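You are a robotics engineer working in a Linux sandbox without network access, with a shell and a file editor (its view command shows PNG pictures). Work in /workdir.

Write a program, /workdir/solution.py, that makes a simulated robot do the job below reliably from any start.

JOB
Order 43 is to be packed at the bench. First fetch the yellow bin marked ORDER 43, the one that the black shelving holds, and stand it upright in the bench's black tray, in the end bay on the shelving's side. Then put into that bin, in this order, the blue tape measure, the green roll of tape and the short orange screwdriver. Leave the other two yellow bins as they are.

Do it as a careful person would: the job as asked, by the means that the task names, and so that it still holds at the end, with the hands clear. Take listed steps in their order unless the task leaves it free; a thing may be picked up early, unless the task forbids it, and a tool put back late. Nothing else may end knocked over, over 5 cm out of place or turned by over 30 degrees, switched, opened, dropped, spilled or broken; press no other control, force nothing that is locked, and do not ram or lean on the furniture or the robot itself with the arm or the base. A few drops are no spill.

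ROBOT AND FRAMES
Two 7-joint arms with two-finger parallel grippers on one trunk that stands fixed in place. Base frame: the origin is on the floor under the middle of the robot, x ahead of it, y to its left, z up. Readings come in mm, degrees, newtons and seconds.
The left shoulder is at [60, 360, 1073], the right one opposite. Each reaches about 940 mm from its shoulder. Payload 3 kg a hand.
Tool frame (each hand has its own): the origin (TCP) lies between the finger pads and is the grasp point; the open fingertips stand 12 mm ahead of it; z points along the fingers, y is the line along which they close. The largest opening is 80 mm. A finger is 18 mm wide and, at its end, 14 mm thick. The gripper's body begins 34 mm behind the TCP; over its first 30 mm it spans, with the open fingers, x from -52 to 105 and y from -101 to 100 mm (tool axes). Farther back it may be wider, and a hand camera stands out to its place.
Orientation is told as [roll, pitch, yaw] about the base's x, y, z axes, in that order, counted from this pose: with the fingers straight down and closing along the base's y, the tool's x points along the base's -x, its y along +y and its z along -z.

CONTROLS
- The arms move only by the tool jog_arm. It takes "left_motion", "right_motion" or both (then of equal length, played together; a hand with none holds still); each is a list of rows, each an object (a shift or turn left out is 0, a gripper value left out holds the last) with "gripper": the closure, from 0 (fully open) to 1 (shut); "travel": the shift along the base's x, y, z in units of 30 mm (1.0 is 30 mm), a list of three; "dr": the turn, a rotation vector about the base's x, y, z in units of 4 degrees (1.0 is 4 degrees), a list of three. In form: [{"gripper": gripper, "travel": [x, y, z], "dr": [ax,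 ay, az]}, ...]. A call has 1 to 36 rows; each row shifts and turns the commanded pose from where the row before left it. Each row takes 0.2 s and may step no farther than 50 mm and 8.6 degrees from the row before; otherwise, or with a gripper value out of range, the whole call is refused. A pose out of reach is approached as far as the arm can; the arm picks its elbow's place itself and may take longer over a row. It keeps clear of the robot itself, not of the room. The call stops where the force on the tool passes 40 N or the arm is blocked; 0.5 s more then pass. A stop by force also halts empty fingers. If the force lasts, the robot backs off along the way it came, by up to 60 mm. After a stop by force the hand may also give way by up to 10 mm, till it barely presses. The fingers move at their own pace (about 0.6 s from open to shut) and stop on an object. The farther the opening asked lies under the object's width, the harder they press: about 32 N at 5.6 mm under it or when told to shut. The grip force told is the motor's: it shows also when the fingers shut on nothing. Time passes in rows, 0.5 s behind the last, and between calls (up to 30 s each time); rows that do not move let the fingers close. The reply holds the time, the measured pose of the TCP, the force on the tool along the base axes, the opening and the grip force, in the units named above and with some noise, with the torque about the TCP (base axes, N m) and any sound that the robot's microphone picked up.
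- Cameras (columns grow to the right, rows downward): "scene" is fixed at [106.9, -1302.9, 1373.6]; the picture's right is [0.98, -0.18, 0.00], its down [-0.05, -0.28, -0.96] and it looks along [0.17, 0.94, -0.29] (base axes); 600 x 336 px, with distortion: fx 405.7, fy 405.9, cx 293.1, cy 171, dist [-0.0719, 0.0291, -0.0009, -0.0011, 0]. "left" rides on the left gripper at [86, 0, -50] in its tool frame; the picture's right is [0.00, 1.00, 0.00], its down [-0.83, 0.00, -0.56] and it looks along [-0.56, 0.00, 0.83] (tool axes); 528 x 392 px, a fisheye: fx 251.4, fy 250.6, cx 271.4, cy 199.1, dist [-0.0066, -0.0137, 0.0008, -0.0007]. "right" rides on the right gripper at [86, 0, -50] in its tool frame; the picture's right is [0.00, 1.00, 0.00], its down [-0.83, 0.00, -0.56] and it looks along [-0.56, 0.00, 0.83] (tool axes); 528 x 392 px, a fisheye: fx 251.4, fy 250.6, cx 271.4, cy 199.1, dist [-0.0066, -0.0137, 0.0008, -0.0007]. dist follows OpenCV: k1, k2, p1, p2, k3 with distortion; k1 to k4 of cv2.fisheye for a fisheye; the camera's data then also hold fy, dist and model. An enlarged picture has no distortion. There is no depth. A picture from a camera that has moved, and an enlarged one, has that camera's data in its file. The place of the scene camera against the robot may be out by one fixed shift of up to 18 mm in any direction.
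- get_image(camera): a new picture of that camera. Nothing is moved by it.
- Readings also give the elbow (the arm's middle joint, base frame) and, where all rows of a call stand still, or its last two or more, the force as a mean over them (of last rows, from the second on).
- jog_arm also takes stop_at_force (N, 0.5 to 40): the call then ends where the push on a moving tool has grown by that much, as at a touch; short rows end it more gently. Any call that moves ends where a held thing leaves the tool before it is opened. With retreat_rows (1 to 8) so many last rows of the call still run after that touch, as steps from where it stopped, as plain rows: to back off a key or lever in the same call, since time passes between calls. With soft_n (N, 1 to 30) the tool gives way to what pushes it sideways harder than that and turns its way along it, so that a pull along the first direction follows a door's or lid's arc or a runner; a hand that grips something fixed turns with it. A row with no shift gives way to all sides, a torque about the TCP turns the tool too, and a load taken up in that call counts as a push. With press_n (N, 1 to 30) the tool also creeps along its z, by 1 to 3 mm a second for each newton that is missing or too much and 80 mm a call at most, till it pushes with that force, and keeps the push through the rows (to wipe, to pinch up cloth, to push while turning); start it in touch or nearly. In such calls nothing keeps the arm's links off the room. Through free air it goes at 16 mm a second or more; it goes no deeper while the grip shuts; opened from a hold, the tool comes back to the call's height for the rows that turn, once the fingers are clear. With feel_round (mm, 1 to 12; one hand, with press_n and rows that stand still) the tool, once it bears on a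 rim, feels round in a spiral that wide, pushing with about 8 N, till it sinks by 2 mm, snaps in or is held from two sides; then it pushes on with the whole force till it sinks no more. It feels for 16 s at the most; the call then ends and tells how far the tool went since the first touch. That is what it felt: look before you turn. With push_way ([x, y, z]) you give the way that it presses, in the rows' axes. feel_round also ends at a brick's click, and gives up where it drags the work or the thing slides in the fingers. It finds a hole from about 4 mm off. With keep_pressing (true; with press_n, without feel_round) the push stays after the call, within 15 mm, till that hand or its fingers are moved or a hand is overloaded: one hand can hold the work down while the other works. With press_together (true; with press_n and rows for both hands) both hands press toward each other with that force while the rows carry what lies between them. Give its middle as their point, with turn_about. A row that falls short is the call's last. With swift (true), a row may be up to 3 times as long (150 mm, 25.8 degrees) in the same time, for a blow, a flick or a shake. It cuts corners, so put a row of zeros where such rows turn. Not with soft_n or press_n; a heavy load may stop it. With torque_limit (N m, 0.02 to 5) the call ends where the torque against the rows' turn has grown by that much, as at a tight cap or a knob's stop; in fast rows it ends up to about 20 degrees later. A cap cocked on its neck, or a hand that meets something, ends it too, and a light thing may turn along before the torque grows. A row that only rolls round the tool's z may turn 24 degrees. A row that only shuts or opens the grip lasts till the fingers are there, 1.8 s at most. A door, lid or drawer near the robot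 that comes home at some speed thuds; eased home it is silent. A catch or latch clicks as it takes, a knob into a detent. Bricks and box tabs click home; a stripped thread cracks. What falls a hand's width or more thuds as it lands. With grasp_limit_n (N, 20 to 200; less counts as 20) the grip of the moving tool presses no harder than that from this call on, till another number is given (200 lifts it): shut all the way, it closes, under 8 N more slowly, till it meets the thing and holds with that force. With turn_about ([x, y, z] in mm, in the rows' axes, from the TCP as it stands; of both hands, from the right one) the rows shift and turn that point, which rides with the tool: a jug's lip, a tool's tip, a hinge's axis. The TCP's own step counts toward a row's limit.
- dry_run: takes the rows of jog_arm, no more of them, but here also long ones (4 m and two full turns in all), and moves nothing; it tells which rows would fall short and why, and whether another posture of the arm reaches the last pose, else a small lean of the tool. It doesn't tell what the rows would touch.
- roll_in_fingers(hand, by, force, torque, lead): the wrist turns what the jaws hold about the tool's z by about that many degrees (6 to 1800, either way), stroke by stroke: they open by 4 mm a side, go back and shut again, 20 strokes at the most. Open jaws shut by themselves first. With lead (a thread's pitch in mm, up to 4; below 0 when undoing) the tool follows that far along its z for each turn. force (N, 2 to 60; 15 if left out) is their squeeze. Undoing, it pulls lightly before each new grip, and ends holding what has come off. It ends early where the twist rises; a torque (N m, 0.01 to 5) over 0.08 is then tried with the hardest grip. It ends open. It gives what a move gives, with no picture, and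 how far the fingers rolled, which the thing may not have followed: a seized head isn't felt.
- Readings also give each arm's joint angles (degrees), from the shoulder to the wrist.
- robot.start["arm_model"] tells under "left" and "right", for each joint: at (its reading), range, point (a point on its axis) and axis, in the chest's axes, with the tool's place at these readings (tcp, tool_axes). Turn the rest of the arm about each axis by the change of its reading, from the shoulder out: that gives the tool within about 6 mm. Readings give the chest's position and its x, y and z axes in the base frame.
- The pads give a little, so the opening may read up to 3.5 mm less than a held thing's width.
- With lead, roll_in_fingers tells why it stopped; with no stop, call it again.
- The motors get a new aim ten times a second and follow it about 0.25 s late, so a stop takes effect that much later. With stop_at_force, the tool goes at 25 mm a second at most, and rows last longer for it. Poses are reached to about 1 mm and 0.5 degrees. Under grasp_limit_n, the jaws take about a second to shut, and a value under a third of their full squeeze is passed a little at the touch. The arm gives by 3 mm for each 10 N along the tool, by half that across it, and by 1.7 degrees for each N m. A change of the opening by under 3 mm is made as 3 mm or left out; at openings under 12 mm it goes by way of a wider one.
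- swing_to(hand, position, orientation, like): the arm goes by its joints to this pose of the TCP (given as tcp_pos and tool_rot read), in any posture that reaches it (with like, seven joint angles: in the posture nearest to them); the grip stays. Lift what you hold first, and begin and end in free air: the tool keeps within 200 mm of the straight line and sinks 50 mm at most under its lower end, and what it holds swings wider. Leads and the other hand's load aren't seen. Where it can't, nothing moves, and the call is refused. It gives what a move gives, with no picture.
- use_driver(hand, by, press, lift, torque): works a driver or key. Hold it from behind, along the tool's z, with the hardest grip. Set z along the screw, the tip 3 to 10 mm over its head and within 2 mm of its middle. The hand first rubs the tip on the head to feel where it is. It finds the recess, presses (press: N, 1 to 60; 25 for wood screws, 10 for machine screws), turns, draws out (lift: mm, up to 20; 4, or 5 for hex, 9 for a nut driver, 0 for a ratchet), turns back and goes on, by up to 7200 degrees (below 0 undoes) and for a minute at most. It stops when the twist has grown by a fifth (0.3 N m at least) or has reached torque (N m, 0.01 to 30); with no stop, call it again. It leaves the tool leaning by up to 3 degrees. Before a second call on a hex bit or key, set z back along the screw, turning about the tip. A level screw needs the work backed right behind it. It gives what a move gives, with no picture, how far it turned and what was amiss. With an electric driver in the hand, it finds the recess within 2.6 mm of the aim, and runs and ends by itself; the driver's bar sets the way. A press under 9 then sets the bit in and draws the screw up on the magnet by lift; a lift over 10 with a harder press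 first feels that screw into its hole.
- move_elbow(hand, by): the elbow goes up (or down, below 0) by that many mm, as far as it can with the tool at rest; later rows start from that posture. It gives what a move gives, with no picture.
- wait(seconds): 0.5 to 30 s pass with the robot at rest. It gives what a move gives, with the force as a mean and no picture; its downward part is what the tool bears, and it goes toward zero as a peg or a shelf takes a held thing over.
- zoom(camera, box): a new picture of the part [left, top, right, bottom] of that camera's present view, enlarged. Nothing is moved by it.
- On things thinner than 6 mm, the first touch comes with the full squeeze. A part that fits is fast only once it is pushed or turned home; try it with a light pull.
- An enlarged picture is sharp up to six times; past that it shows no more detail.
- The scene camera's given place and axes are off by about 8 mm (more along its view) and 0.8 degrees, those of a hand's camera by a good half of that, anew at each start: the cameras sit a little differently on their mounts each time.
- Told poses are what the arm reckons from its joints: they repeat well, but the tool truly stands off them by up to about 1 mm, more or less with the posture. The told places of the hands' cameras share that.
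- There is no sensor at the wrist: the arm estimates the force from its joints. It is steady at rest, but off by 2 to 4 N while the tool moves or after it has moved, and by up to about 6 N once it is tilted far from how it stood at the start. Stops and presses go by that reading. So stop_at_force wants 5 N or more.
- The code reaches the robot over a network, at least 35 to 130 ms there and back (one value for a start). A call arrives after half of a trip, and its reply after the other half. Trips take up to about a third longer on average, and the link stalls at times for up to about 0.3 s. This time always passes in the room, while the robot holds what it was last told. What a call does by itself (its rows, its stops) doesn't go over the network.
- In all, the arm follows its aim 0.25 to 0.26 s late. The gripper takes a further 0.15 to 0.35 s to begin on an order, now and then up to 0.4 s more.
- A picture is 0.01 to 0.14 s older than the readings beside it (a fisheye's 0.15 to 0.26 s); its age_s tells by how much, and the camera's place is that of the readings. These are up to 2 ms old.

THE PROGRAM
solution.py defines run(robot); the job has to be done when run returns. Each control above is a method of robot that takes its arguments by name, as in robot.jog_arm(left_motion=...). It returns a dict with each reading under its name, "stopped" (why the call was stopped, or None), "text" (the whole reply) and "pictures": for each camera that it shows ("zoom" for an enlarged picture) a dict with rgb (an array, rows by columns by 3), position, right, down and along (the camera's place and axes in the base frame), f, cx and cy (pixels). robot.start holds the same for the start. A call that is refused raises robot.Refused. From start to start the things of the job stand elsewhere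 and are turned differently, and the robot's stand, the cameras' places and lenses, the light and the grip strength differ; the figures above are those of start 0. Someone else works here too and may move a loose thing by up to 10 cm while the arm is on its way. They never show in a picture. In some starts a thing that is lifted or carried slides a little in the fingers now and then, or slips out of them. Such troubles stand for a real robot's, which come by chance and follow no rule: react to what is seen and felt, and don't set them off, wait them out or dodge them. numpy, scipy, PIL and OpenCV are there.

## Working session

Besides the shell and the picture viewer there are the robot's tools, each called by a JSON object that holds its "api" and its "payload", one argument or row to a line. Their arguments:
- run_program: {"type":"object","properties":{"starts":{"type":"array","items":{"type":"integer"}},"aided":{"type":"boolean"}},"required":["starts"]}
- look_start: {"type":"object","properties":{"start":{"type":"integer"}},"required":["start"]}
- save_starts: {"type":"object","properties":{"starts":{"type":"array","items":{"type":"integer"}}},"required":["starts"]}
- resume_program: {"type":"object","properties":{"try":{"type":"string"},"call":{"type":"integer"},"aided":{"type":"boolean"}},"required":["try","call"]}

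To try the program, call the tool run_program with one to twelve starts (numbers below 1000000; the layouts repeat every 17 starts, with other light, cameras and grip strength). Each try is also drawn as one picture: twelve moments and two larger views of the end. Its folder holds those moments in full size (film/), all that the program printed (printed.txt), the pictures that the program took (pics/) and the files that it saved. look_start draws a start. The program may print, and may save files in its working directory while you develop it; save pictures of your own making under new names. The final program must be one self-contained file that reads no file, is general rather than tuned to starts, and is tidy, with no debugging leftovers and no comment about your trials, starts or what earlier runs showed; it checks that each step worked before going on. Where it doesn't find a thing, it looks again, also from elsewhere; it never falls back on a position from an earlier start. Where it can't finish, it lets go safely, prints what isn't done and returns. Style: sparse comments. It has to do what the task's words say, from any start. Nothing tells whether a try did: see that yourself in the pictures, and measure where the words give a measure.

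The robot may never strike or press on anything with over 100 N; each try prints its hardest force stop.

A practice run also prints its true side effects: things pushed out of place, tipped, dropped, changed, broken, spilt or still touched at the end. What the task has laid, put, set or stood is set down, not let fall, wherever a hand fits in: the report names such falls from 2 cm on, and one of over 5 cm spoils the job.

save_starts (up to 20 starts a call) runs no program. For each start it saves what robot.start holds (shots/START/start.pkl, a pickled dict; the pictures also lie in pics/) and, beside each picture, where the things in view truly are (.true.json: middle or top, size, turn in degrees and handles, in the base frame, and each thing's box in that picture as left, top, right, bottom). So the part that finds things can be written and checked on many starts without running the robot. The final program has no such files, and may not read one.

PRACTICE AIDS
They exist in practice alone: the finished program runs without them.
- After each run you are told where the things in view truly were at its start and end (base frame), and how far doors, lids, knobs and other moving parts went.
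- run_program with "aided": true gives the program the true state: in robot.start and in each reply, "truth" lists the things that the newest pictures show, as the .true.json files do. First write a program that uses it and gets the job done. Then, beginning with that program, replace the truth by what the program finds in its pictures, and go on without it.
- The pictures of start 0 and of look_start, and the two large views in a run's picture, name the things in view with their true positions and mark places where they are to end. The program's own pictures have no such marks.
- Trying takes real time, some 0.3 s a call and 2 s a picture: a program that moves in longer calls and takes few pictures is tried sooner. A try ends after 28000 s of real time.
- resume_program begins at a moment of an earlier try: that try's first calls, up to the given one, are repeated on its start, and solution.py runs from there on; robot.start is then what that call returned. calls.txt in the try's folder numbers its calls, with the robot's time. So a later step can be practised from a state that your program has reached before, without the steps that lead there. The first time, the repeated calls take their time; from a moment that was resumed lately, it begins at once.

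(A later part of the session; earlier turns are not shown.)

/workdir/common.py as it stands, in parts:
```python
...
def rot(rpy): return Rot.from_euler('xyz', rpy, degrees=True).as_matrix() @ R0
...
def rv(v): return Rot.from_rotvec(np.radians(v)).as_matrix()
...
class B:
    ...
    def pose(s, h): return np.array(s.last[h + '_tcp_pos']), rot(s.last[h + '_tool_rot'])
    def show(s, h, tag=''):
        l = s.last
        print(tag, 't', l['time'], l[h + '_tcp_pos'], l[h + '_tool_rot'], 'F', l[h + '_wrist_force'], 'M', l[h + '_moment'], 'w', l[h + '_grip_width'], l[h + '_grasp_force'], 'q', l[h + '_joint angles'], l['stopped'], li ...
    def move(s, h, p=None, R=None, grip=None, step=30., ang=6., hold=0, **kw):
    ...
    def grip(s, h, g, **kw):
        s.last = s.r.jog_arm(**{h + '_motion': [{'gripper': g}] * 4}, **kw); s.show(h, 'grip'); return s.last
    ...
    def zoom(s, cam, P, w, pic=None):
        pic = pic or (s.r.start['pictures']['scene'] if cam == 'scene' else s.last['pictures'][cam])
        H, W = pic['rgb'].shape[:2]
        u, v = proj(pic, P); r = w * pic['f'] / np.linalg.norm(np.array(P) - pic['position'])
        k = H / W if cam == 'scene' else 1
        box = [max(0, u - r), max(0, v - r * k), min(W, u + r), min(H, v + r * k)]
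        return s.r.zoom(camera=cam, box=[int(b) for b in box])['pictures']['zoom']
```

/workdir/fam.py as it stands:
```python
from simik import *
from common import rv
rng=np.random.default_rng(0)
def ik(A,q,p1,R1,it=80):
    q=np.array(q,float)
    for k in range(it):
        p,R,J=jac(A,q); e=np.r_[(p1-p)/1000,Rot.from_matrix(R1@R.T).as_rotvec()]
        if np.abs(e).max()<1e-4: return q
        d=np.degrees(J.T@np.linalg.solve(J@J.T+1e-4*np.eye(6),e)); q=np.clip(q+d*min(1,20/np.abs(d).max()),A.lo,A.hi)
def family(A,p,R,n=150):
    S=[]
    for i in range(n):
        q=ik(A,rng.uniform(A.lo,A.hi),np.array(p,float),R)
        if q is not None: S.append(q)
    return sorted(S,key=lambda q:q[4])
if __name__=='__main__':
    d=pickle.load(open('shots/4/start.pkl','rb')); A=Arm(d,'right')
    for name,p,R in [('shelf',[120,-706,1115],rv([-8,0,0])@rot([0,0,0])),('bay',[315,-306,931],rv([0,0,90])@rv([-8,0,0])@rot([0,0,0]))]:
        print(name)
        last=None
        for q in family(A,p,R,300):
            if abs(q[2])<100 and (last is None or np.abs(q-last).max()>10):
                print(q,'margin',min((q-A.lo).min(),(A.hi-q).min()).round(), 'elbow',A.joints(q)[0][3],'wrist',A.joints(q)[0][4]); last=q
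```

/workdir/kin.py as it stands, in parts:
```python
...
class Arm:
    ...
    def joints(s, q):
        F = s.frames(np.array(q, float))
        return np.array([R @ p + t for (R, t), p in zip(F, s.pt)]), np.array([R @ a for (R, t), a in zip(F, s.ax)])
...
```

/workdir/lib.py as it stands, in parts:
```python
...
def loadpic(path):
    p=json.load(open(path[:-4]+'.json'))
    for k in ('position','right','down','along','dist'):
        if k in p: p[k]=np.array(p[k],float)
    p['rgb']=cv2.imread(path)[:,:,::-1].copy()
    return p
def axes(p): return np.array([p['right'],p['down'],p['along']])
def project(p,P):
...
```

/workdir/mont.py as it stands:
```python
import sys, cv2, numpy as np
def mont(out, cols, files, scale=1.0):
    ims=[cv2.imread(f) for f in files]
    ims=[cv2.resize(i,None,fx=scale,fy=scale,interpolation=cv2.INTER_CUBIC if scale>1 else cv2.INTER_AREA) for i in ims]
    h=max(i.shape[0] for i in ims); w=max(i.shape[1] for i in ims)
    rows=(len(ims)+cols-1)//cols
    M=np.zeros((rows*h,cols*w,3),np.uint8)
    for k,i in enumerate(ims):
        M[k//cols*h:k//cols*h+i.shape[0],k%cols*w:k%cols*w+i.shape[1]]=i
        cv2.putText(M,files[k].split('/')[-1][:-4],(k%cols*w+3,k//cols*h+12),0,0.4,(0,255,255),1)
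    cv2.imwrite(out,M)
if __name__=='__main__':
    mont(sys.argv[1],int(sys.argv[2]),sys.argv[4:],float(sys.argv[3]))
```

```bash
cd /workdir; cat > f2.py <<'E'
from fam import *
d=pickle.load(open('shots/4/start.pkl','rb')); A=Arm(d,'right')
for name,p,R in [('bay0',[325,-306,931],rv([0,0,90])@rv([-0,0,0])@rot([0,0,0])),('bay8',[325,-306,931],rv([0,0,90])@rv([-8,0,0])@rot([0,0,0])),
   ('side30',[430,-370,935],rv([0,-30,0])@rot([0,0,180])),('side20',[400,-370,935],rv([0,-20,0])@rot([0,0,0]))]:
    print(name)
    last=None
    for q in family(A,p,R,300):
        if (last is None or np.abs(q-last).max()>10):
            print(q,'margin',min((q-A.lo).min(),(A.hi-q).min()).round(), 'elbow',A.joints(q)[0][3],'wrist',A.joints(q)[0][4]); last=q
E
python3 f2.py
```

```text
bay0
[ 74.3 -99.  -75.5 169.7 -77.3 101.4 -25.9] margin 0.0 elbow [  51.4 -685.3 1044. ] wrist [ 286.5 -385.1 1138. ]
[-105.7   99.   104.6  169.7  -77.2  101.5  -25.9] margin 0.0 elbow [  51.4 -685.3 1043.9] wrist [ 286.5 -385.1 1138. ]
[ 72.9 -94.2 -74.5 170.  -75.4  96.8 -26.9] margin 4.0 elbow [  42.7 -686.2 1071.9] wrist [ 285.1 -384.4 1138. ]
[-109.9   85.6  107.6  170.5  -71.9   88.6  -29. ] margin 4.0 elbow [  27.5 -681.3 1122. ] wrist [ 282.3 -382.9 1138. ]
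[ 69.9 -84.9 -72.2 170.5 -71.6  87.9 -29.2] margin 3.0 elbow [  26.3 -680.6 1126. ] wrist [ 282.  -382.8 1138. ]
[-110.6   83.5  108.3  170.6  -70.9   86.5  -29.6] margin 3.0 elbow [  23.8 -678.8 1134.3] wrist [ 281.5 -382.5 1138. ]
[ 69.1 -82.6 -71.5 170.7 -70.6  85.7 -29.8] margin 3.0 elbow [  22.3 -677.6 1139.5] wrist [ 281.2 -382.3 1138. ]
[-111.4   81.4  109.   170.7  -70.    84.5  -30.2] margin 3.0 elbow [  20.1 -675.7 1146.8] wrist [ 280.6 -382.  1138. ]
[ 66.7 -76.5 -69.3 171.1 -67.6  79.8 -31.8] margin 3.0 elbow [  11.9 -666.6 1174.8] wrist [ 278.6 -380.7 1138. ]
[-116.5   69.8  113.8  171.7  -63.7   73.3  -34.4] margin 2.0 elbow [   0.5 -648.9 1213.4] wrist [ 275.2 -378.5 1138. ]
[ 62.1 -67.1 -64.8 172.  -62.   70.8 -35.6] margin 2.0 elbow [  -3.8 -640.3 1228. ] wrist [ 273.7 -377.5 1138. ]
[-119.2   64.9  116.6  172.2  -60.4   68.6  -36.7] margin 2.0 elbow [  -7.6 -632.1 1240.5] wrist [ 272.3 -376.5 1138. ]
[ 59.2 -62.4 -61.7 172.5 -58.6  66.2 -38. ] margin 1.0 elbow [ -11.6 -622.5 1253.7] wrist [ 270.8 -375.3 1138. ]
[-122.2   60.3  119.8  172.8  -56.9   64.1  -39.2] margin 1.0 elbow [ -15.  -613.4 1264.9] wrist [ 269.3 -374.1 1138. ]
[ 57.2 -59.6 -59.5 172.9 -56.2  63.4 -39.7] margin 1.0 elbow [ -16.3 -609.9 1269. ] wrist [ 268.7 -373.6 1138. ]
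[-124.1   57.9  122.   173.1  -54.7   61.7  -40.8] margin 1.0 elbow [ -19.2 -601.7 1277.9] wrist [ 267.4 -372.5 1138. ]
[ 55.3 -57.1 -57.3 173.2 -54.   61.  -41.3] margin 1.0 elbow [ -20.4 -597.9 1281.8] wrist [ 266.8 -372.  1138. ]
[ -27.   -51.9   51.4  174.    48.1   55.8 -111.4] margin 0.0 elbow [-103.9 -204.  1308.3] wrist [ 243.  -273.8 1138. ]
[ 149.4   55.4 -124.4  173.4   52.2   59.3 -114.3] margin 1.0 elbow [-106.4 -182.4 1290.5] wrist [ 244.8 -269.6 1138. ]
[ -32.4  -57.5   57.7  173.1   54.3   61.4 -115.8] margin 1.0 elbow [-107.4 -170.9 1279.8] wrist [ 245.8 -267.5 1138. ]
[ 140.8   67.5 -115.   171.9   62.2   71.1 -121.5] margin 2.0 elbow [-108.6 -126.2 1226.2] wrist [ 249.9 -260.  1138. ]
[ -40.   -69.    65.8  171.8   63.2   72.5 -122.1] margin 2.0 elbow [-108.3 -120.7 1217.8] wrist [ 250.5 -259.1 1138. ]
[ 137.5   74.2 -111.7  171.3   66.3   77.6 -124.3] margin 3.0 elbow [-106.  -103.6 1188.1] wrist [ 252.3 -256.3 1138. ]
[ 131.5   90.2 -106.4  170.2   73.8   93.  -129.1] margin 4.0 elbow [ -89.9  -70.8 1094.9] wrist [ 256.7 -250.4 1138. ]
[ -48.7  -90.9   73.7  170.1   74.1   93.6 -129.3] margin 4.0 elbow [ -89.   -70.1 1091.3] wrist [ 256.8 -250.2 1138. ]
[ 128.9   99.  -104.6  169.7   77.2  101.4 -131. ] margin 0.0 elbow [ -75.6  -64.4 1044.2] wrist [ 258.5 -248.2 1138. ]
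[ -51.1  -99.    75.4  169.7   77.2  101.4 -131. ] margin 0.0 elbow [ -75.5  -64.4 1044. ] wrist [ 258.6 -248.2 1138. ]
bay8
[ 145.7   14.  -139.3  152.3 -164.   -31.3   83. ] margin 0.0 elbow [  77.1 -306.7 1394.6] wrist [ 382.6 -316.7 1148.1]
[ -34.2  -14.    40.6  152.3 -164.   -31.3   83. ] margin 0.0 elbow [  77.1 -306.7 1394.6] wrist [ 382.6 -316.7 1148.1]
[ 145.7   14.  -139.3  152.3 -164.   -31.3   83. ] margin 0.0 elbow [  77.1 -306.7 1394.6] wrist [ 382.6 -316.7 1148.1]
[ 133.6   17.8 -130.4  153.3 -155.3  -32.7   72.5] margin 0.0 elbow [  74.2 -284.  1390.2] wrist [ 379.2 -332.5 1147.6]
side30
[  -1.7   -9.2   -5.5  149.5 -164.   -10.2  -22.4] margin 0.0 elbow [  90.4 -369.  1397.9] wrist [ 396.9 -403.6 1154.9]
[  -7.2   -9.6   -4.2  151.2 -150.1  -10.2  -39.7] margin 14.0 elbow [  87.7 -369.7 1398.2] wrist [ 385.  -426.3 1148. ]
[ -15.7  -11.7   -3.5  159.  -114.8   -9.7  -82. ] margin 15.0 elbow [  74.6 -369.5 1399. ] wrist [ 337.  -457.2 1120.3]
[  58.3  -99.   -88.8  170.9 -112.8   79.2 -130.6] margin 0.0 elbow [ -33.9 -669.2 1025.2] wrist [ 276.8 -436.8 1085.5]
[-121.7   99.    91.2  170.9 -112.8   79.2 -130.6] margin 0.0 elbow [ -33.9 -669.2 1025.2] wrist [ 276.8 -436.8 1085.5]
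[  58.3  -97.8  -88.4  170.8 -112.4   78.2 -130.2] margin 1.0 elbow [ -34.4 -670.1 1032.2] wrist [ 277.2 -437.2 1085.8]
[-121.7   92.5   92.9  170.4 -110.6   73.5 -128.6] margin 4.0 elbow [ -36.1 -672.1 1063.1] wrist [ 278.9 -438.8 1086.8]
[  58.1  -87.4  -85.8  170.  -108.9   68.8 -127. ] margin 4.0 elbow [ -37.  -671.3 1093.4] wrist [ 280.5 -440.3 1087.7]
[-122.1   85.1   94.8  169.9 -108.2   66.7 -126.4] margin 4.0 elbow [ -37.1 -670.1 1106.6] wrist [ 281.2 -440.8 1088.1]
[  57.8  -83.2  -84.8  169.8 -107.7   65.  -125.9] margin 4.0 elbow [ -37.1 -668.7 1117.9] wrist [ 281.8 -441.3 1088.4]
[-123.1   73.1   97.7  169.1 -104.9   55.8 -123.3] margin 5.0 elbow [ -34.9 -655.4 1175.1] wrist [ 284.6 -443.6 1090.1]
[  56.6  -71.1  -81.8  169.  -104.3   53.8 -122.7] margin 5.0 elbow [ -34.1 -651.4 1186.7] wrist [ 285.2 -444.1 1090.4]
[  55.   -61.   -79.   168.4 -101.8   44.4 -120.4] margin 6.0 elbow [ -27.8 -626.6 1240.1] wrist [ 287.9 -446.  1091.9]
[-127.2   52.1  104.   167.9  -99.8   36.  -118.4] margin 6.0 elbow [ -19.3 -597.4 1282.8] wrist [ 290.2 -447.5 1093.3]
[  49.3  -42.4  -71.8  167.4  -97.7   26.6 -116.3] margin 7.0 elbow [  -7.  -558.4 1323.6] wrist [ 292.7 -449.  1094.7]
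[-133.4   37.3  111.2  167.1  -96.6   21.6 -115.2] margin 7.0 elbow [   0.7 -535.  1342.2] wrist [ 294.  -449.7 1095.5]
[  42.2  -31.3  -64.1  166.8  -95.3   15.6 -113.9] margin 7.0 elbow [  11.1 -504.8 1361.6] wrist [ 295.6 -450.5 1096.4]
[-153.1   20.8  131.7  166.2  -93.     4.  -111.3] margin 8.0 elbow [  33.6 -442.7 1387.8] wrist [ 298.7 -452.  1098.2]
[ -13.4  -13.7   -7.7  164.9  -92.8   -8.7 -106.3] margin 9.0 elbow [  62.2 -372.  1399.3] wrist [ 305.1 -454.5 1101.9]
[-157.2   19.3  135.9  166.1  -92.7    2.  -110.9] margin 7.0 elbow [  37.7 -431.9 1390.7] wrist [ 299.3 -452.3 1098.5]
[  12.3  -16.6  -33.6  165.8  -92.    -1.9 -110. ] margin 8.0 elbow [  46.1 -409.9 1395.4] wrist [ 300.4 -452.7 1099.2]
[ 143.    14.3 -164.   165.5  -88.3  -14.  -108.7] margin 0.0 elbow [  72.9 -341.4 1398.7] wrist [ 302.  -453.4 1100.1]
[ -46.2  -15.1   25.2  165.3  -88.1  -16.3 -108. ] margin 9.0 elbow [  78.4 -328.5 1397.4] wrist [ 302.9 -453.7 1100.6]
[ -59.7  -17.4   38.8  165.1  -87.4  -20.4 -106.9] margin 9.0 elbow [  88.1 -305.8 1393.7] wrist [ 304.3 -454.3 1101.4]
[ 108.9   20.9 -129.9  164.8  -86.5  -25.1 -105.8] margin 8.0 elbow [  99.5 -279.9 1387. ] wrist [ 305.7 -454.7 1102.2]
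[ -74.2  -22.3   53.2  164.7  -86.2  -26.8 -105.3] margin 6.0 elbow [ 103.5 -270.9 1384. ] wrist [ 306.3 -454.9 1102.5]
[  98.8   26.5 -119.7  164.4  -85.3  -31.6 -104.2] margin 1.0 elbow [ 114.9 -245.8 1373.9] wrist [ 307.7 -455.3 1103.4]
[ -82.9  -27.9   61.9  164.3  -84.9  -33.  -103.9] margin 0.0 elbow [ 118.3 -238.6 1370.4] wrist [ 308.1 -455.5 1103.6]
[ -15.5  -15.8   -4.   171.   -66.8   -9.3 -131. ] margin 3.0 elbow [  52.  -363.9 1399.4] wrist [ 276.4 -436.5 1085.4]
[ -13.   -16.8   -4.4  173.4  -54.    -9.2 -142. ] margin 1.0 elbow [  46.5 -363.5 1399.2] wrist [ 266.4 -424.2 1079.5]
[ 20.8 -15.8  -4.6 169.2  74.9  -9.5 119. ] margin 0.0 elbow [  56.  -368.8 1399.3] wrist [ 289.5 -293.1 1092.9]
[ 79.7 -30.1 -62.7 164.3  84.9 -33.   99.3] margin 0.0 elbow [ 109.5 -497.  1365.3] wrist [ 314.1 -283.2 1107.1]
[-100.4   30.1  117.3  164.3   85.   -33.    99.3] margin 0.0 elbow [ 109.5 -497.  1365.2] wrist [ 314.1 -283.2 1107.1]
[ 23.8 -14.9  -7.  166.3  86.7 -10.  107.4] margin 8.0 elbow [  62.3 -370.  1399.3] wrist [ 303.7 -286.1 1101.2]
[ 67.1 -22.1 -50.2 164.8  86.8 -24.  101.4] margin 9.0 elbow [  91.3 -449.  1385.6] wrist [ 311.4 -283.8 1105.5]
[-113.4   21.9  130.3  164.8   86.8  -23.7  101.5] margin 9.0 elbow [  90.8 -447.6 1386. ] wrist [ 311.2 -283.8 1105.4]
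[ 29.5 -15.  -12.6 166.1  87.2 -11.4 106.3] margin 8.0 elbow [  65.5 -377.8 1399. ] wrist [ 305.1 -285.6 1101.7]
[ 59.8 -19.4 -42.9 165.   87.4 -20.5 102.3] margin 9.0 elbow [  84.4 -429.9 1391. ] wrist [ 310.3 -284.  1104.8]
[-147.1   15.1  164.   165.7   88.3  -12.2  104.9] margin 0.0 elbow [  67.6 -382.4 1398.6] wrist [ 306.9 -285.  1102.9]
[-18.4 -17.9  35.5 166.   92.4   1.2 106.2] margin 8.0 elbow [  43.6 -304.2 1394.2] wrist [ 305.2 -285.5 1101.9]
[ 139.1   27.7 -121.6  166.7   94.8   13.4  108.9] margin 7.0 elbow [  23.9 -235.8 1372.7] wrist [ 301.8 -286.8 1100. ]
[-44.3 -30.7  61.9 166.9  95.5  16.6 109.6] margin 7.0 elbow [  19.3 -218.6 1364.4] wrist [ 301.  -287.1 1099.5]
[ 132.6   34.2 -114.9  167.1   96.2   20.2  110.3] margin 7.0 elbow [  14.4 -200.  1353.8] wrist [ 300.  -287.5 1098.9]
[-55.2 -49.   73.8 167.9  99.5  34.7 113.6] margin 5.0 elbow [  -2.  -131.6 1297.8] wrist [ 296.  -289.4 1096.6]
[ 122.    58.3 -102.8  168.4  101.6   43.6  115.6] margin 3.0 elbow [  -9.   -97.7 1254.6] wrist [ 293.5 -290.7 1095.2]
[-58.1 -58.6  77.4 168.4 101.7  43.9 115.7] margin 3.0 elbow [  -9.3  -96.7 1253. ] wrist [ 293.4 -290.8 1095.1]
[ 121.9   58.7 -102.6  168.4  101.7   44.   115.7] margin 3.0 elbow [  -9.3  -96.3 1252.5] wrist [ 293.4 -290.8 1095.1]
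[-58.5 -60.4  77.9 168.5 102.1  45.6 116.1] margin 3.0 elbow [ -10.3  -91.1 1244.2] wrist [ 292.9 -291.1 1094.9]
[ 21.5 -13.3  -5.2 161.7 104.6  -9.5  88.9] margin 12.0 elbow [  69.8 -364.3 1399.3] wrist [ 328.  -282.1 1115. ]
[ 19.4 -10.8  -8.7 153.6 137.4 -10.   50.8] margin 20.0 elbow [  84.1 -364.9 1398.6] wrist [ 374.7 -301.9 1142.1]
[ 11.8  -9.5  -8.5 149.6 163.3 -10.2  18.8] margin 1.0 elbow [  90.5 -366.2 1398. ] wrist [ 398.6 -341.7 1155.8]
side20
[ -29.8   -8.7   22.4  147.7 -164.   -21.1 -201. ] margin 0.0 elbow [  99.9 -346.7 1396.8] wrist [ 406.5 -401.5 1157.6]
[ 150.2    8.7 -157.6  147.7 -164.   -21.1 -201. ] margin 0.0 elbow [  99.9 -346.7 1396.8] wrist [ 406.5 -401.6 1157.6]
[ -29.8   -8.7   22.4  147.7 -164.   -21.1 -201. ] margin 0.0 elbow [  99.9 -346.7 1396.8] wrist [ 406.5 -401.5 1157.6]
[ 142.4    9.4 -151.3  148.1 -159.5  -21.4 -206.3] margin 3.0 elbow [ 100.1 -340.9 1396.4] wrist [ 403.4 -409.  1156.5]
[ 107.7   18.9 -125.3  153.3 -128.5  -27.1  119. ] margin 0.0 elbow [ 106.8 -285.2 1387.3] wrist [ 369.3 -446.9 1144.1]
[ -72.3  -18.9   54.7  153.3 -128.5  -27.1  119. ] margin 0.0 elbow [ 106.8 -285.2 1387.3] wrist [ 369.3 -446.9 1144.1]
[ 103.8   21.3 -122.6  154.3 -123.8  -29.   114.2] margin 4.0 elbow [ 109.9 -272.  1383.4] wrist [ 363.1 -450.2 1141.8]
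[ -80.   -24.4   60.3  155.3 -119.   -31.5  109.5] margin 2.0 elbow [ 114.5 -256.  1377.6] wrist [ 356.8 -452.9 1139.5]
[  99.3   25.  -119.2  155.5 -118.   -32.   108.6] margin 1.0 elbow [ 115.5 -252.5 1376.2] wrist [ 355.6 -453.4 1139.1]
[ -80.8  -25.1   60.9  155.5 -117.9  -32.1  108.5] margin 1.0 elbow [ 115.6 -252.1 1376. ] wrist [ 355.4 -453.4 1139. ]
[  98.1   26.1 -118.3  155.8 -116.5  -33.   107.3] margin 0.0 elbow [ 117.3 -246.9 1373.8] wrist [ 353.8 -454.  1138.4]
[ 59.2 -99.  -82.5 170.8 -99.3  87.   49. ] margin 0.0 elbow [ -30.3 -671.6 1034.1] wrist [ 275.  -436.3 1109.7]
[-120.8   99.    97.5  170.8  -99.3   87.    49. ] margin 0.0 elbow [ -30.2 -671.5 1034. ] wrist [ 275.  -436.3 1109.7]
[ 58.8 -95.9 -81.9 170.7 -98.1  84.1  49.3] margin 3.0 elbow [ -33.4 -672.3 1051.8] wrist [ 275.4 -436.7 1109.9]
[-121.2   95.7   98.2  170.7  -98.    83.9   49.4] margin 3.0 elbow [ -33.6 -672.4 1053.1] wrist [ 275.4 -436.7 1109.9]
[ 58.6 -94.2 -81.5 170.6 -97.4  82.4  49.5] margin 3.0 elbow [ -35.  -672.4 1062.1] wrist [ 275.6 -436.9 1110. ]
[-121.8   91.1   99.2  170.5  -96.3   79.5   49.9] margin 3.0 elbow [ -37.7 -671.7 1079.9] wrist [ 275.9 -437.2 1110.1]
[-124.3   78.   102.3  170.3  -91.4   66.8   50.6] margin 4.0 elbow [ -45.4 -657.9 1155.9] wrist [ 276.8 -437.9 1110.4]
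[ 54.3 -72.1 -76.  170.3 -89.2  61.1  50.7] margin 4.0 elbow [ -46.8 -646.1 1188.8] wrist [ 276.8 -438.  1110.4]
[ 46.6 -51.9 -67.6 170.9 -79.6  40.9  48.5] margin 3.0 elbow [ -42.  -579.1 1292.7] wrist [ 274.5 -435.9 1109.5]
[-135.4   48.6  114.6  171.1  -77.5   37.5   47.7] margin 3.0 elbow [ -39.8 -564.1 1307.5] wrist [ 273.5 -434.9 1109.2]
[ 39.9 -42.5 -60.2 171.7 -72.5  31.   45.2] margin 2.0 elbow [ -34.6 -532.4 1333.7] wrist [ 271.  -432.4 1108.3]
[-143.1   39.6  123.1  172.1  -69.5   27.8   43.5] margin 2.0 elbow [ -31.8 -515.6 1345. ] wrist [ 269.3 -430.5 1107.7]
[ 151.9   32.2 -137.9  173.7   57.9   19.6  -40.3] margin 0.0 elbow [ -16.7 -256.5 1372.9] wrist [ 266.2 -313.  1106.5]
[ 143.3   36.7 -127.9  172.4   66.9   25.5  -46.1] margin 2.0 elbow [ -19.9 -219.2 1356.5] wrist [ 271.9 -306.5 1108.6]
[ 133.8   45.6 -117.5  171.2   76.    35.5  -51.1] margin 3.0 elbow [ -25.1 -165.5 1321. ] wrist [ 277.4 -301.4 1110.6]
[-48.7 -49.1  65.2 171.   78.5  39.2 -52.2] margin 3.0 elbow [ -26.5 -148.2 1305.8] wrist [ 278.7 -300.4 1111.1]
[ 129.6   51.9 -113.   170.8   80.2   42.   -52.9] margin 3.0 elbow [ -27.4 -135.4 1293.1] wrist [ 279.4 -299.7 1111.3]
[-53.8 -59.1  70.7 170.5  84.   49.3 -54.1] margin 3.0 elbow [ -28.7 -106.6 1258.7] wrist [ 280.8 -298.7 1111.8]
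[ 121.8   71.8 -104.5  170.3   89.5   62.   -54.8] margin 4.0 elbow [ -27.   -68.4 1191.1] wrist [ 281.6 -298.  1112.2]
[ 118.7   85.9 -100.8  170.4   94.8   75.7  -54.3] margin 4.0 elbow [ -19.4  -45.6 1110.8] wrist [ 281.1 -298.5 1112. ]
[-62.  -90.   80.1 170.5  96.3  79.6 -54. ] margin 3.0 elbow [ -16.2  -42.9 1087. ] wrist [ 280.7 -298.8 1111.8]
[116.6  99.  -97.9 170.8  99.7  88.2 -52.9] margin 0.0 elbow [  -7.6  -42.9 1034.7] wrist [ 279.5 -299.7 1111.4]
[-63.4 -99.   82.1 170.8  99.7  88.2 -52.9] margin 0.0 elbow [  -7.6  -42.9 1034.8] wrist [ 279.5 -299.7 1111.4]
[  78.6  -27.6  -62.3  155.8  116.5  -33.  -111.4] margin 0.0 elbow [ 109.4 -484.7 1370.7] wrist [ 359.5 -288.  1140.5]
[-101.4   27.6  117.7  155.8  116.5  -33.  -111.4] margin 0.0 elbow [ 109.4 -484.7 1370.7] wrist [ 359.5 -288.  1140.5]
[  75.3  -24.4  -59.9  154.8  121.   -30.4 -115.6] margin 3.0 elbow [ 105.5 -468.2 1377.7] wrist [ 365.  -290.6 1142.5]
[-105.8   23.5  120.9  154.5  122.5  -29.6 -117.1] margin 3.0 elbow [ 104.4 -463.1 1379.6] wrist [ 366.9 -291.6 1143.2]
[  71.7  -21.6  -57.5  153.8  125.9  -28.1 -120.5] margin 5.0 elbow [ 102.6 -453.1 1383.1] wrist [ 371.2 -294.1 1144.8]
[  43.5  -10.8  -37.8  148.4  157.   -21.6 -154.9] margin 7.0 elbow [  98.4 -393.4 1395.5] wrist [ 404.2 -332.7 1156.8]
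[-146.4    9.4  149.8  147.7  164.   -21.1 -163.1] margin 0.0 elbow [  98.6 -384.3 1396.3] wrist [ 408.4 -344.5 1158.3]
[  33.6   -9.4  -30.2  147.7  164.   -21.1 -163.1] margin 0.0 elbow [  98.6 -384.3 1396.3] wrist [ 408.4 -344.5 1158.3]
```

```bash
cd /workdir; cat > ex.py <<'E'
def run(robot):
    b = B(robot)
    def look(name='parts bin'):
        r = robot.get_image(camera='scene')
        print('   ', [(t['centre'], t['yaw'], t['tilt'], t['foot_top_z']) for t in r['truth'] if t['name'] == name][:1])
        b.zoom('scene', b.pose('right')[0] + [0, -80, 40], 380)
    R = rv([0, 0, 1]) @ rv([-8, 0, 0]) @ rot([0, 0, 0])
    b.move('right', [250, -560, 1250], rot([0, 0, 0]))
    b.move('right', [118, -690, 1180], R)
    g = np.array([117.8, -706.5, 1116])
    b.move('right', g - 45 * R[:, 2], R, grip=0.4)
    b.move('right', g, R, step=15, hold=2, stop_at_force=10)
    look()
    b.grip('right', 1)
    look()
    for dz in (10, 20):
        b.move('right', g + [0, dz * .3, dz], R, step=5, hold=3)
        look()
    b.move('right', g + [0, 30, 50], R, step=10, hold=3)
    look()
    robot.get_image(camera='right')
    b.last = robot.wait(seconds=10); b.show('right')
    look()
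E
cat common.py ex.py > solution.py
```

```text
(no output)
```

{"api": "run_program", "payload": {
  "starts": [4],
  "aided": true
}}

```text
start 4: the program ran to its end; ended at 28 s after 22 calls; force stops 0; side effects: yellow bin is still touched; picture: runs/005_start4/film.png
truly, at the start (base frame, mm): parts bin middle [120.0, -833.0, 1061.0], turned -179.0 degrees; right tray bay top [433.0, -306.0, 814.0], turned -90.0 degrees; tape measure middle [643.0, -29.0, 859.0], turned 28.0 degrees; insulating tape middle [877.0, -63.0, 835.0], turned -63.0 degrees; stubby screwdriver middle [831.0, 67.0, 842.0], turned 41.0 degrees
truly, at the end (base frame, mm): parts bin middle [121.0, -804.0, 1112.0], turned -179.0 degrees; right tray bay top [433.0, -306.0, 814.0], turned -90.0 degrees; tape measure middle [643.0, -29.0, 859.0], turned 28.0 degrees; insulating tape middle [877.0, -63.0, 835.0], turned -63.0 degrees; stubby screwdriver middle [831.0, 67.0, 842.0], turned 41.0 degrees
move t 2.2 [250.1, -559.8, 1250.4] [0.1, -0.1, 0.1] F [1.5, 0.2, 0.3] M [-0.09, 0.02, 0.01] w 80.1 0.0 q [-3.8, -56.6, -22.8, 133.3, -19.1, 100.5, -20.6] None []
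move t 4.2 [118.5, -689.5, 1179.4] [-8.1, 0.0, 0.9] F [0.9, 1.0, 0.1] M [-0.09, 0.1, 0.09] w 80.1 0.1 q [-12.3, -69.7, -39.4, 141.4, -43.7, 95.5, -37.8] None []
move t 5.6 [117.6, -700.6, 1160.3] [-8.2, 0.1, 0.9] F [0.3, -0.6, -0.8] M [0.08, 0.03, -0.19] w 47.9 0.1 q [-12.4, -69.4, -42.2, 142.9, -45.9, 93.0, -38.1] None []
move t 8.4 [117.8, -706.7, 1116.5] [-8.2, 0.1, 0.9] F [0.5, -0.6, -0.1] M [-0.04, 0.07, -0.11] w 47.9 0.0 q [-13.1, -70.6, -47.1, 147.8, -50.4, 88.6, -37.2] None []
    [([120.0, -833.0, 1061.0], -179.0, 0, [998.0, 1125.0])]
grip t 10.5 [117.3, -706.4, 1116.2] [-7.8, -0.1, 1.2] F [0.9, -0.5, 0.4] M [0.24, 0.22, -0.14] w 15.0 21.8 q [-13.1, -70.7, -47.3, 147.6, -50.1, 88.8, -37.6] None []
    [([120.0, -833.0, 1061.0], -179.0, 0, [998.0, 1125.0])]
move t 12.6 [117.9, -703.6, 1126.1] [-7.7, 0.1, 0.7] F [1.8, -0.7, -2.9] M [0.41, 0.19, -0.08] w 15.0 22.6 q [-13.1, -70.3, -45.9, 146.7, -48.8, 89.9, -37.3] None []
    [([119.0, -831.0, 1071.0], -179.0, 0, [1007.0, 1135.0])]
move t 14.7 [117.7, -700.5, 1135.7] [-8.3, 0.1, 1.2] F [0.7, -1.1, -2.8] M [0.44, 0.13, 0.13] w 15.0 21.9 q [-13.3, -70.6, -44.4, 146.3, -48.2, 90.6, -37.8] None []
    [([120.0, -828.0, 1082.0], -179.0, 1, [1017.0, 1147.0])]
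move t 17.0 [117.8, -676.5, 1166.4] [-7.9, -0.1, 1.2] F [1.5, 0.7, -2.2] M [0.33, 0.13, -0.07] w 15.0 22.1 q [-14.1, -71.5, -38.7, 144.7, -43.3, 94.9, -37.7] None []
    [([121.0, -804.0, 1112.0], -179.0, 0, [1049.0, 1176.0])]
 t 28.0 [117.8, -676.4, 1166.4] [-7.9, -0.1, 1.2] F [1.6, 0.7, -2.1] M [0.34, 0.13, -0.08] w 15.0 22.2 q [-14.1, -71.5, -38.7, 144.7, -43.3, 94.9, -37.7] None []
    [([121.0, -804.0, 1112.0], -179.0, 0, [1048.0, 1176.0])]
```

```bash
cd /workdir; python3 mont.py pics/a.png 3 1.1 $(ls runs/005_start4/pics/*zoom.png | sed -n '1p;2p;3p;5p;6p') $(ls runs/005_start4/pics/0*right.png | tail -1)
```

```text
(no output)
```

View /workdir/pics/a.png

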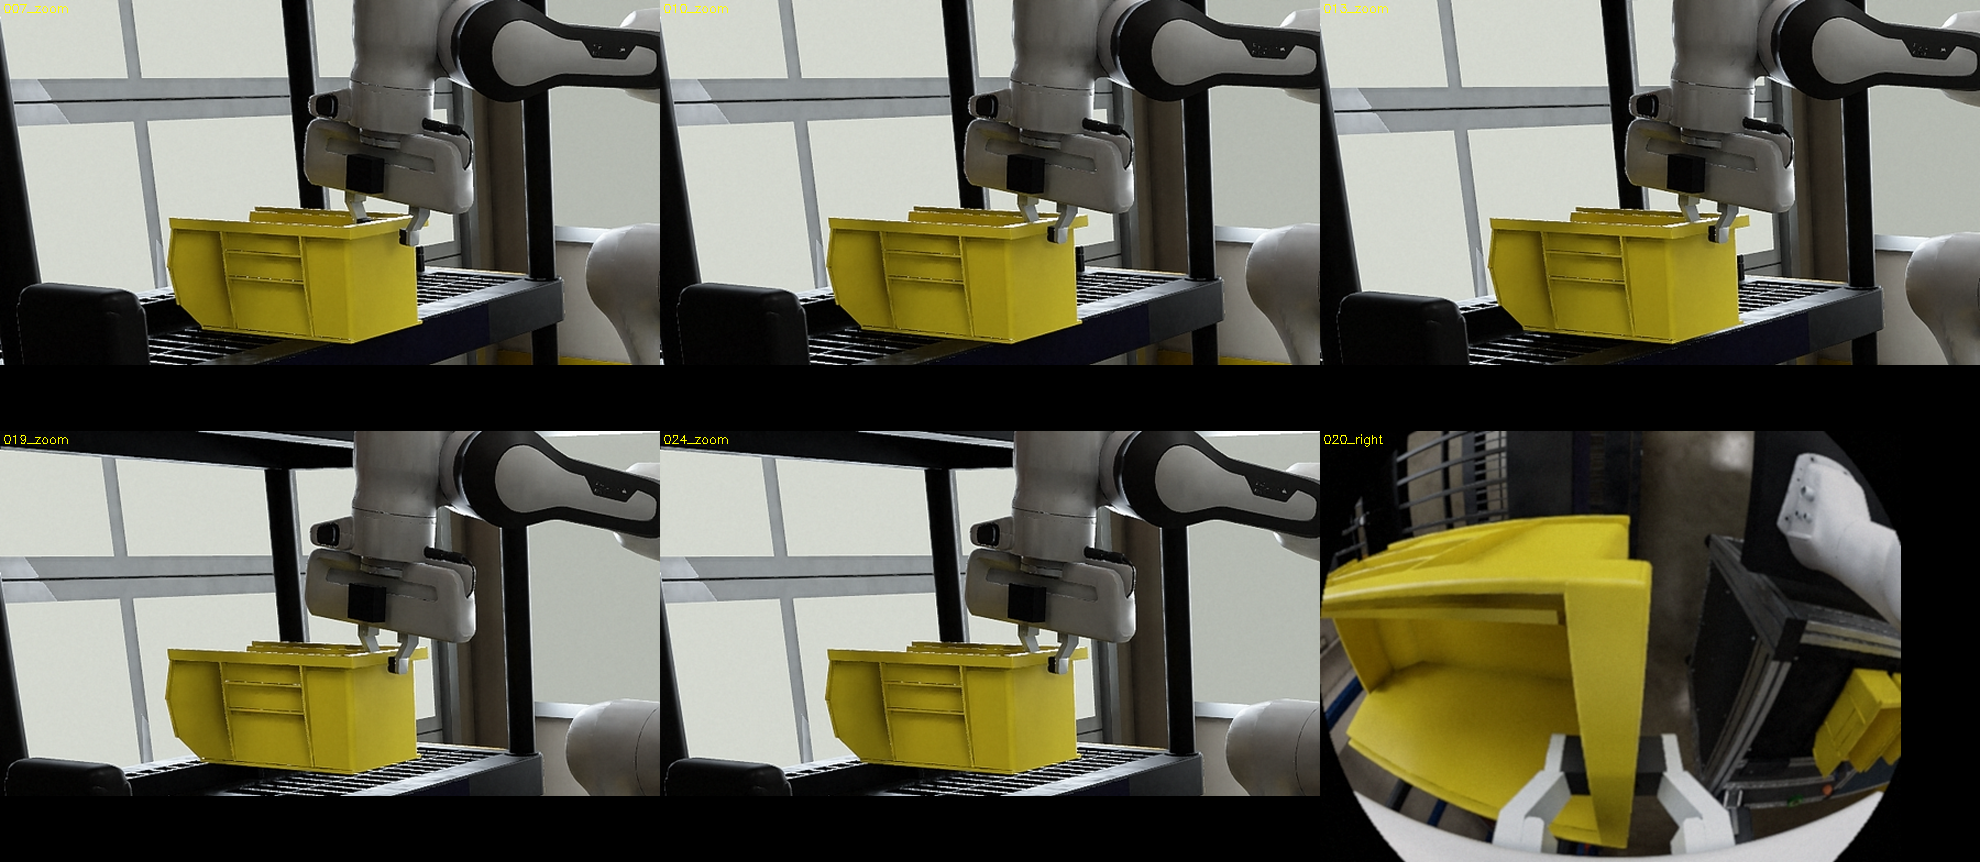

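```bash
cd /workdir; cat > fitin.py <<'E'
import numpy as np
from scipy.spatial.transform import Rotation as Rot
from scipy.optimize import minimize, differential_evolution
def boxpts(lo,hi,step=7):
    g=[np.linspace(a,b,max(2,int(np.ceil((b-a)/step))+1)) for a,b in zip(lo,hi)]
    P=np.stack(np.meshgrid(*g),-1).reshape(-1,3)
    on=((np.abs(P-lo)<1e-6)|(np.abs(P-hi)<1e-6)).sum(1)>=1
    return P[on]
body=boxpts([-1,-102,-108],[1,102,-34],8); body=boxpts([-20,-102,-108],[20,102,-34],8); body[:,0]*=(17+(-34-body[:,2])/74*7)/20
c,s=np.cos(np.radians(34)),np.sin(np.radians(34))
cube=boxpts([-13,-13,0],[13,13,26]); cube=np.array([86,0,-50])+cube[:,:1]*[c,0,s]+cube[:,1:2]*[0,1,0]+cube[:,2:]*[s,0,-c]
a=np.linspace(0,2*np.pi,24,endpoint=False)
wrist=np.array([[44*np.cos(t),44*np.sin(t),z] for t in a for z in range(-112,-200,-10)])
bar=np.array([[30+50*t,0,-92+24*t+5] for t in np.linspace(0,1,10)])
hand=np.vstack([body,cube,wrist,bar,boxpts([-52,-18,-81],[-31,18,-44]),boxpts([-10,40,-34],[10,60,12]),boxpts([-10,-60,-34],[10,-40,12])])
# bin: x forward, y lateral, z up
B=[([-134,-71,0],[134,71,4]),([-134,-71,0],[-118,71,127]),([100,-71,0],[134,71,25]),([128,-71,0],[134,71,70])]
for sg in(1,-1):
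    for lo,hi,h,f in((59,71,60,134),(61,71,120,130),(68,71,127,125)):
        B.append(([-134,min(sg*lo,sg*hi),0],[f,max(sg*lo,sg*hi),h]))
LO=np.array([b[0] for b in B]);HI=np.array([b[1] for b in B])
def dist(P):
    q=np.maximum(LO-P[:,None],P[:,None]-HI)
    return (np.linalg.norm(np.maximum(q,0),axis=2)+np.minimum(q.max(2),0)).min()
def clear(x,r):
    R=Rot.from_euler('yxz',x[3:],degrees=True).as_matrix()@np.diag([-1,1,-1.])
    d=dist(hand@R.T+x[:3])
    return min(d,58.5-abs(x[1])-r,x[0]+118-r,125-x[0]-r)
if __name__=='__main__':
  for r,m in((31,3),(31,5),(22,5)):
    for seed in range(2):
      o=differential_evolution(lambda x:x[2]+20*max(0,m-clear(x,r)),[(-90,110),(-30,30),(10,90),(-60,60),(-40,40),(-180,0)],seed=seed,popsize=12,maxiter=120,tol=1e-3,polish=False)
      print(r,m,o.x.round(1),round(clear(o.x,r),1),flush=True)
E
time python3 fitin.py
```

```text
31 3 [ 11.   24.5  41.9  21.1  -0.1 -89.9] 3.0
31 3 [ -4.8  24.5  41.9  21.1   0.5 -89.9] 3.0
31 5 [ -0.7  22.5  46.1  18.2   0.3 -90. ] 5.0
31 5 [ 17.2  22.5  46.1  18.2   0.7 -90. ] 5.0
22 5 [ -6.9  30.   42.   23.6   0.3 -89.8] 5.0
22 5 [ 13.5  30.   42.   23.5   0.1 -89.7] 5.0
real	2m20.019s
user	1m44.182s
sys	0m23.800s
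```

```bash
cd /workdir; cat > ov.py <<'E'
from lib import *
import itertools
def cam(p,c):
    A=axes(p); q=dict(p); q['position']=p['position']+c[:3]@A
    q['right'],q['down'],q['along']=Rot.from_rotvec(np.radians(c[3:6])).as_matrix().T@A
    return q
def drawbox(im,p,lo,hi,k=1,col=(0,0,255)):
    C=np.array(list(itertools.product(*zip(lo,hi))),float)
    for i in range(8):
        for j in range(i):
            if (C[i]!=C[j]).sum()==1:
                P=C[i]+np.linspace(0,1,30)[:,None]*(C[j]-C[i]); P=P[(P-p['position'])@p['along']>20]
                if len(P)>1: cv2.polylines(im,[np.round((project(p,P)+.5)*k-.5).astype(np.int32)],False,col,1)
if __name__=='__main__':
    c=np.array([0,.88,2.66,0,.52,-.04]); O=np.array([433,-306,0])
    BX=[((395,-130,826),(490,45,1185)),((350,-115,826),(400,-35,1000)),((310,-85,826),(360,-35,880)),((168,-66,826),(243,70,836)),((-160,690,826),(250,1100,930))]
    out=[]
    for f,cc in [('runs/004_start4/pics/029_right.png',c),('runs/004_start4/pics/033_right.png',c),('runs/004_start4/pics/026_right.png',c),('shots/4/pics/000_left.png',c*0),('shots/8/pics/000_scene.png',c*0),('shots/14/pics/000_scene.png',c*0)]:
        p=cam(loadpic(f),cc); k=1.7 if 'scene' not in f else 1.5
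        im=cv2.resize((255*(p['rgb'][:,:,::-1]/255.)**.6).astype(np.uint8),None,fx=k,fy=k,interpolation=cv2.INTER_CUBIC)
        for lo,hi in BX: drawbox(im,p,O+lo,O+hi,k)
        M=np.zeros((667,900,3),np.uint8); M[:im.shape[0],:im.shape[1]]=im; out.append(M)
    cv2.imwrite('pics/a.png',np.vstack([np.hstack(out[i:i+2]) for i in (0,2,4)])[:1840])
E
python3 ov.py
```

```text
(no output)
```

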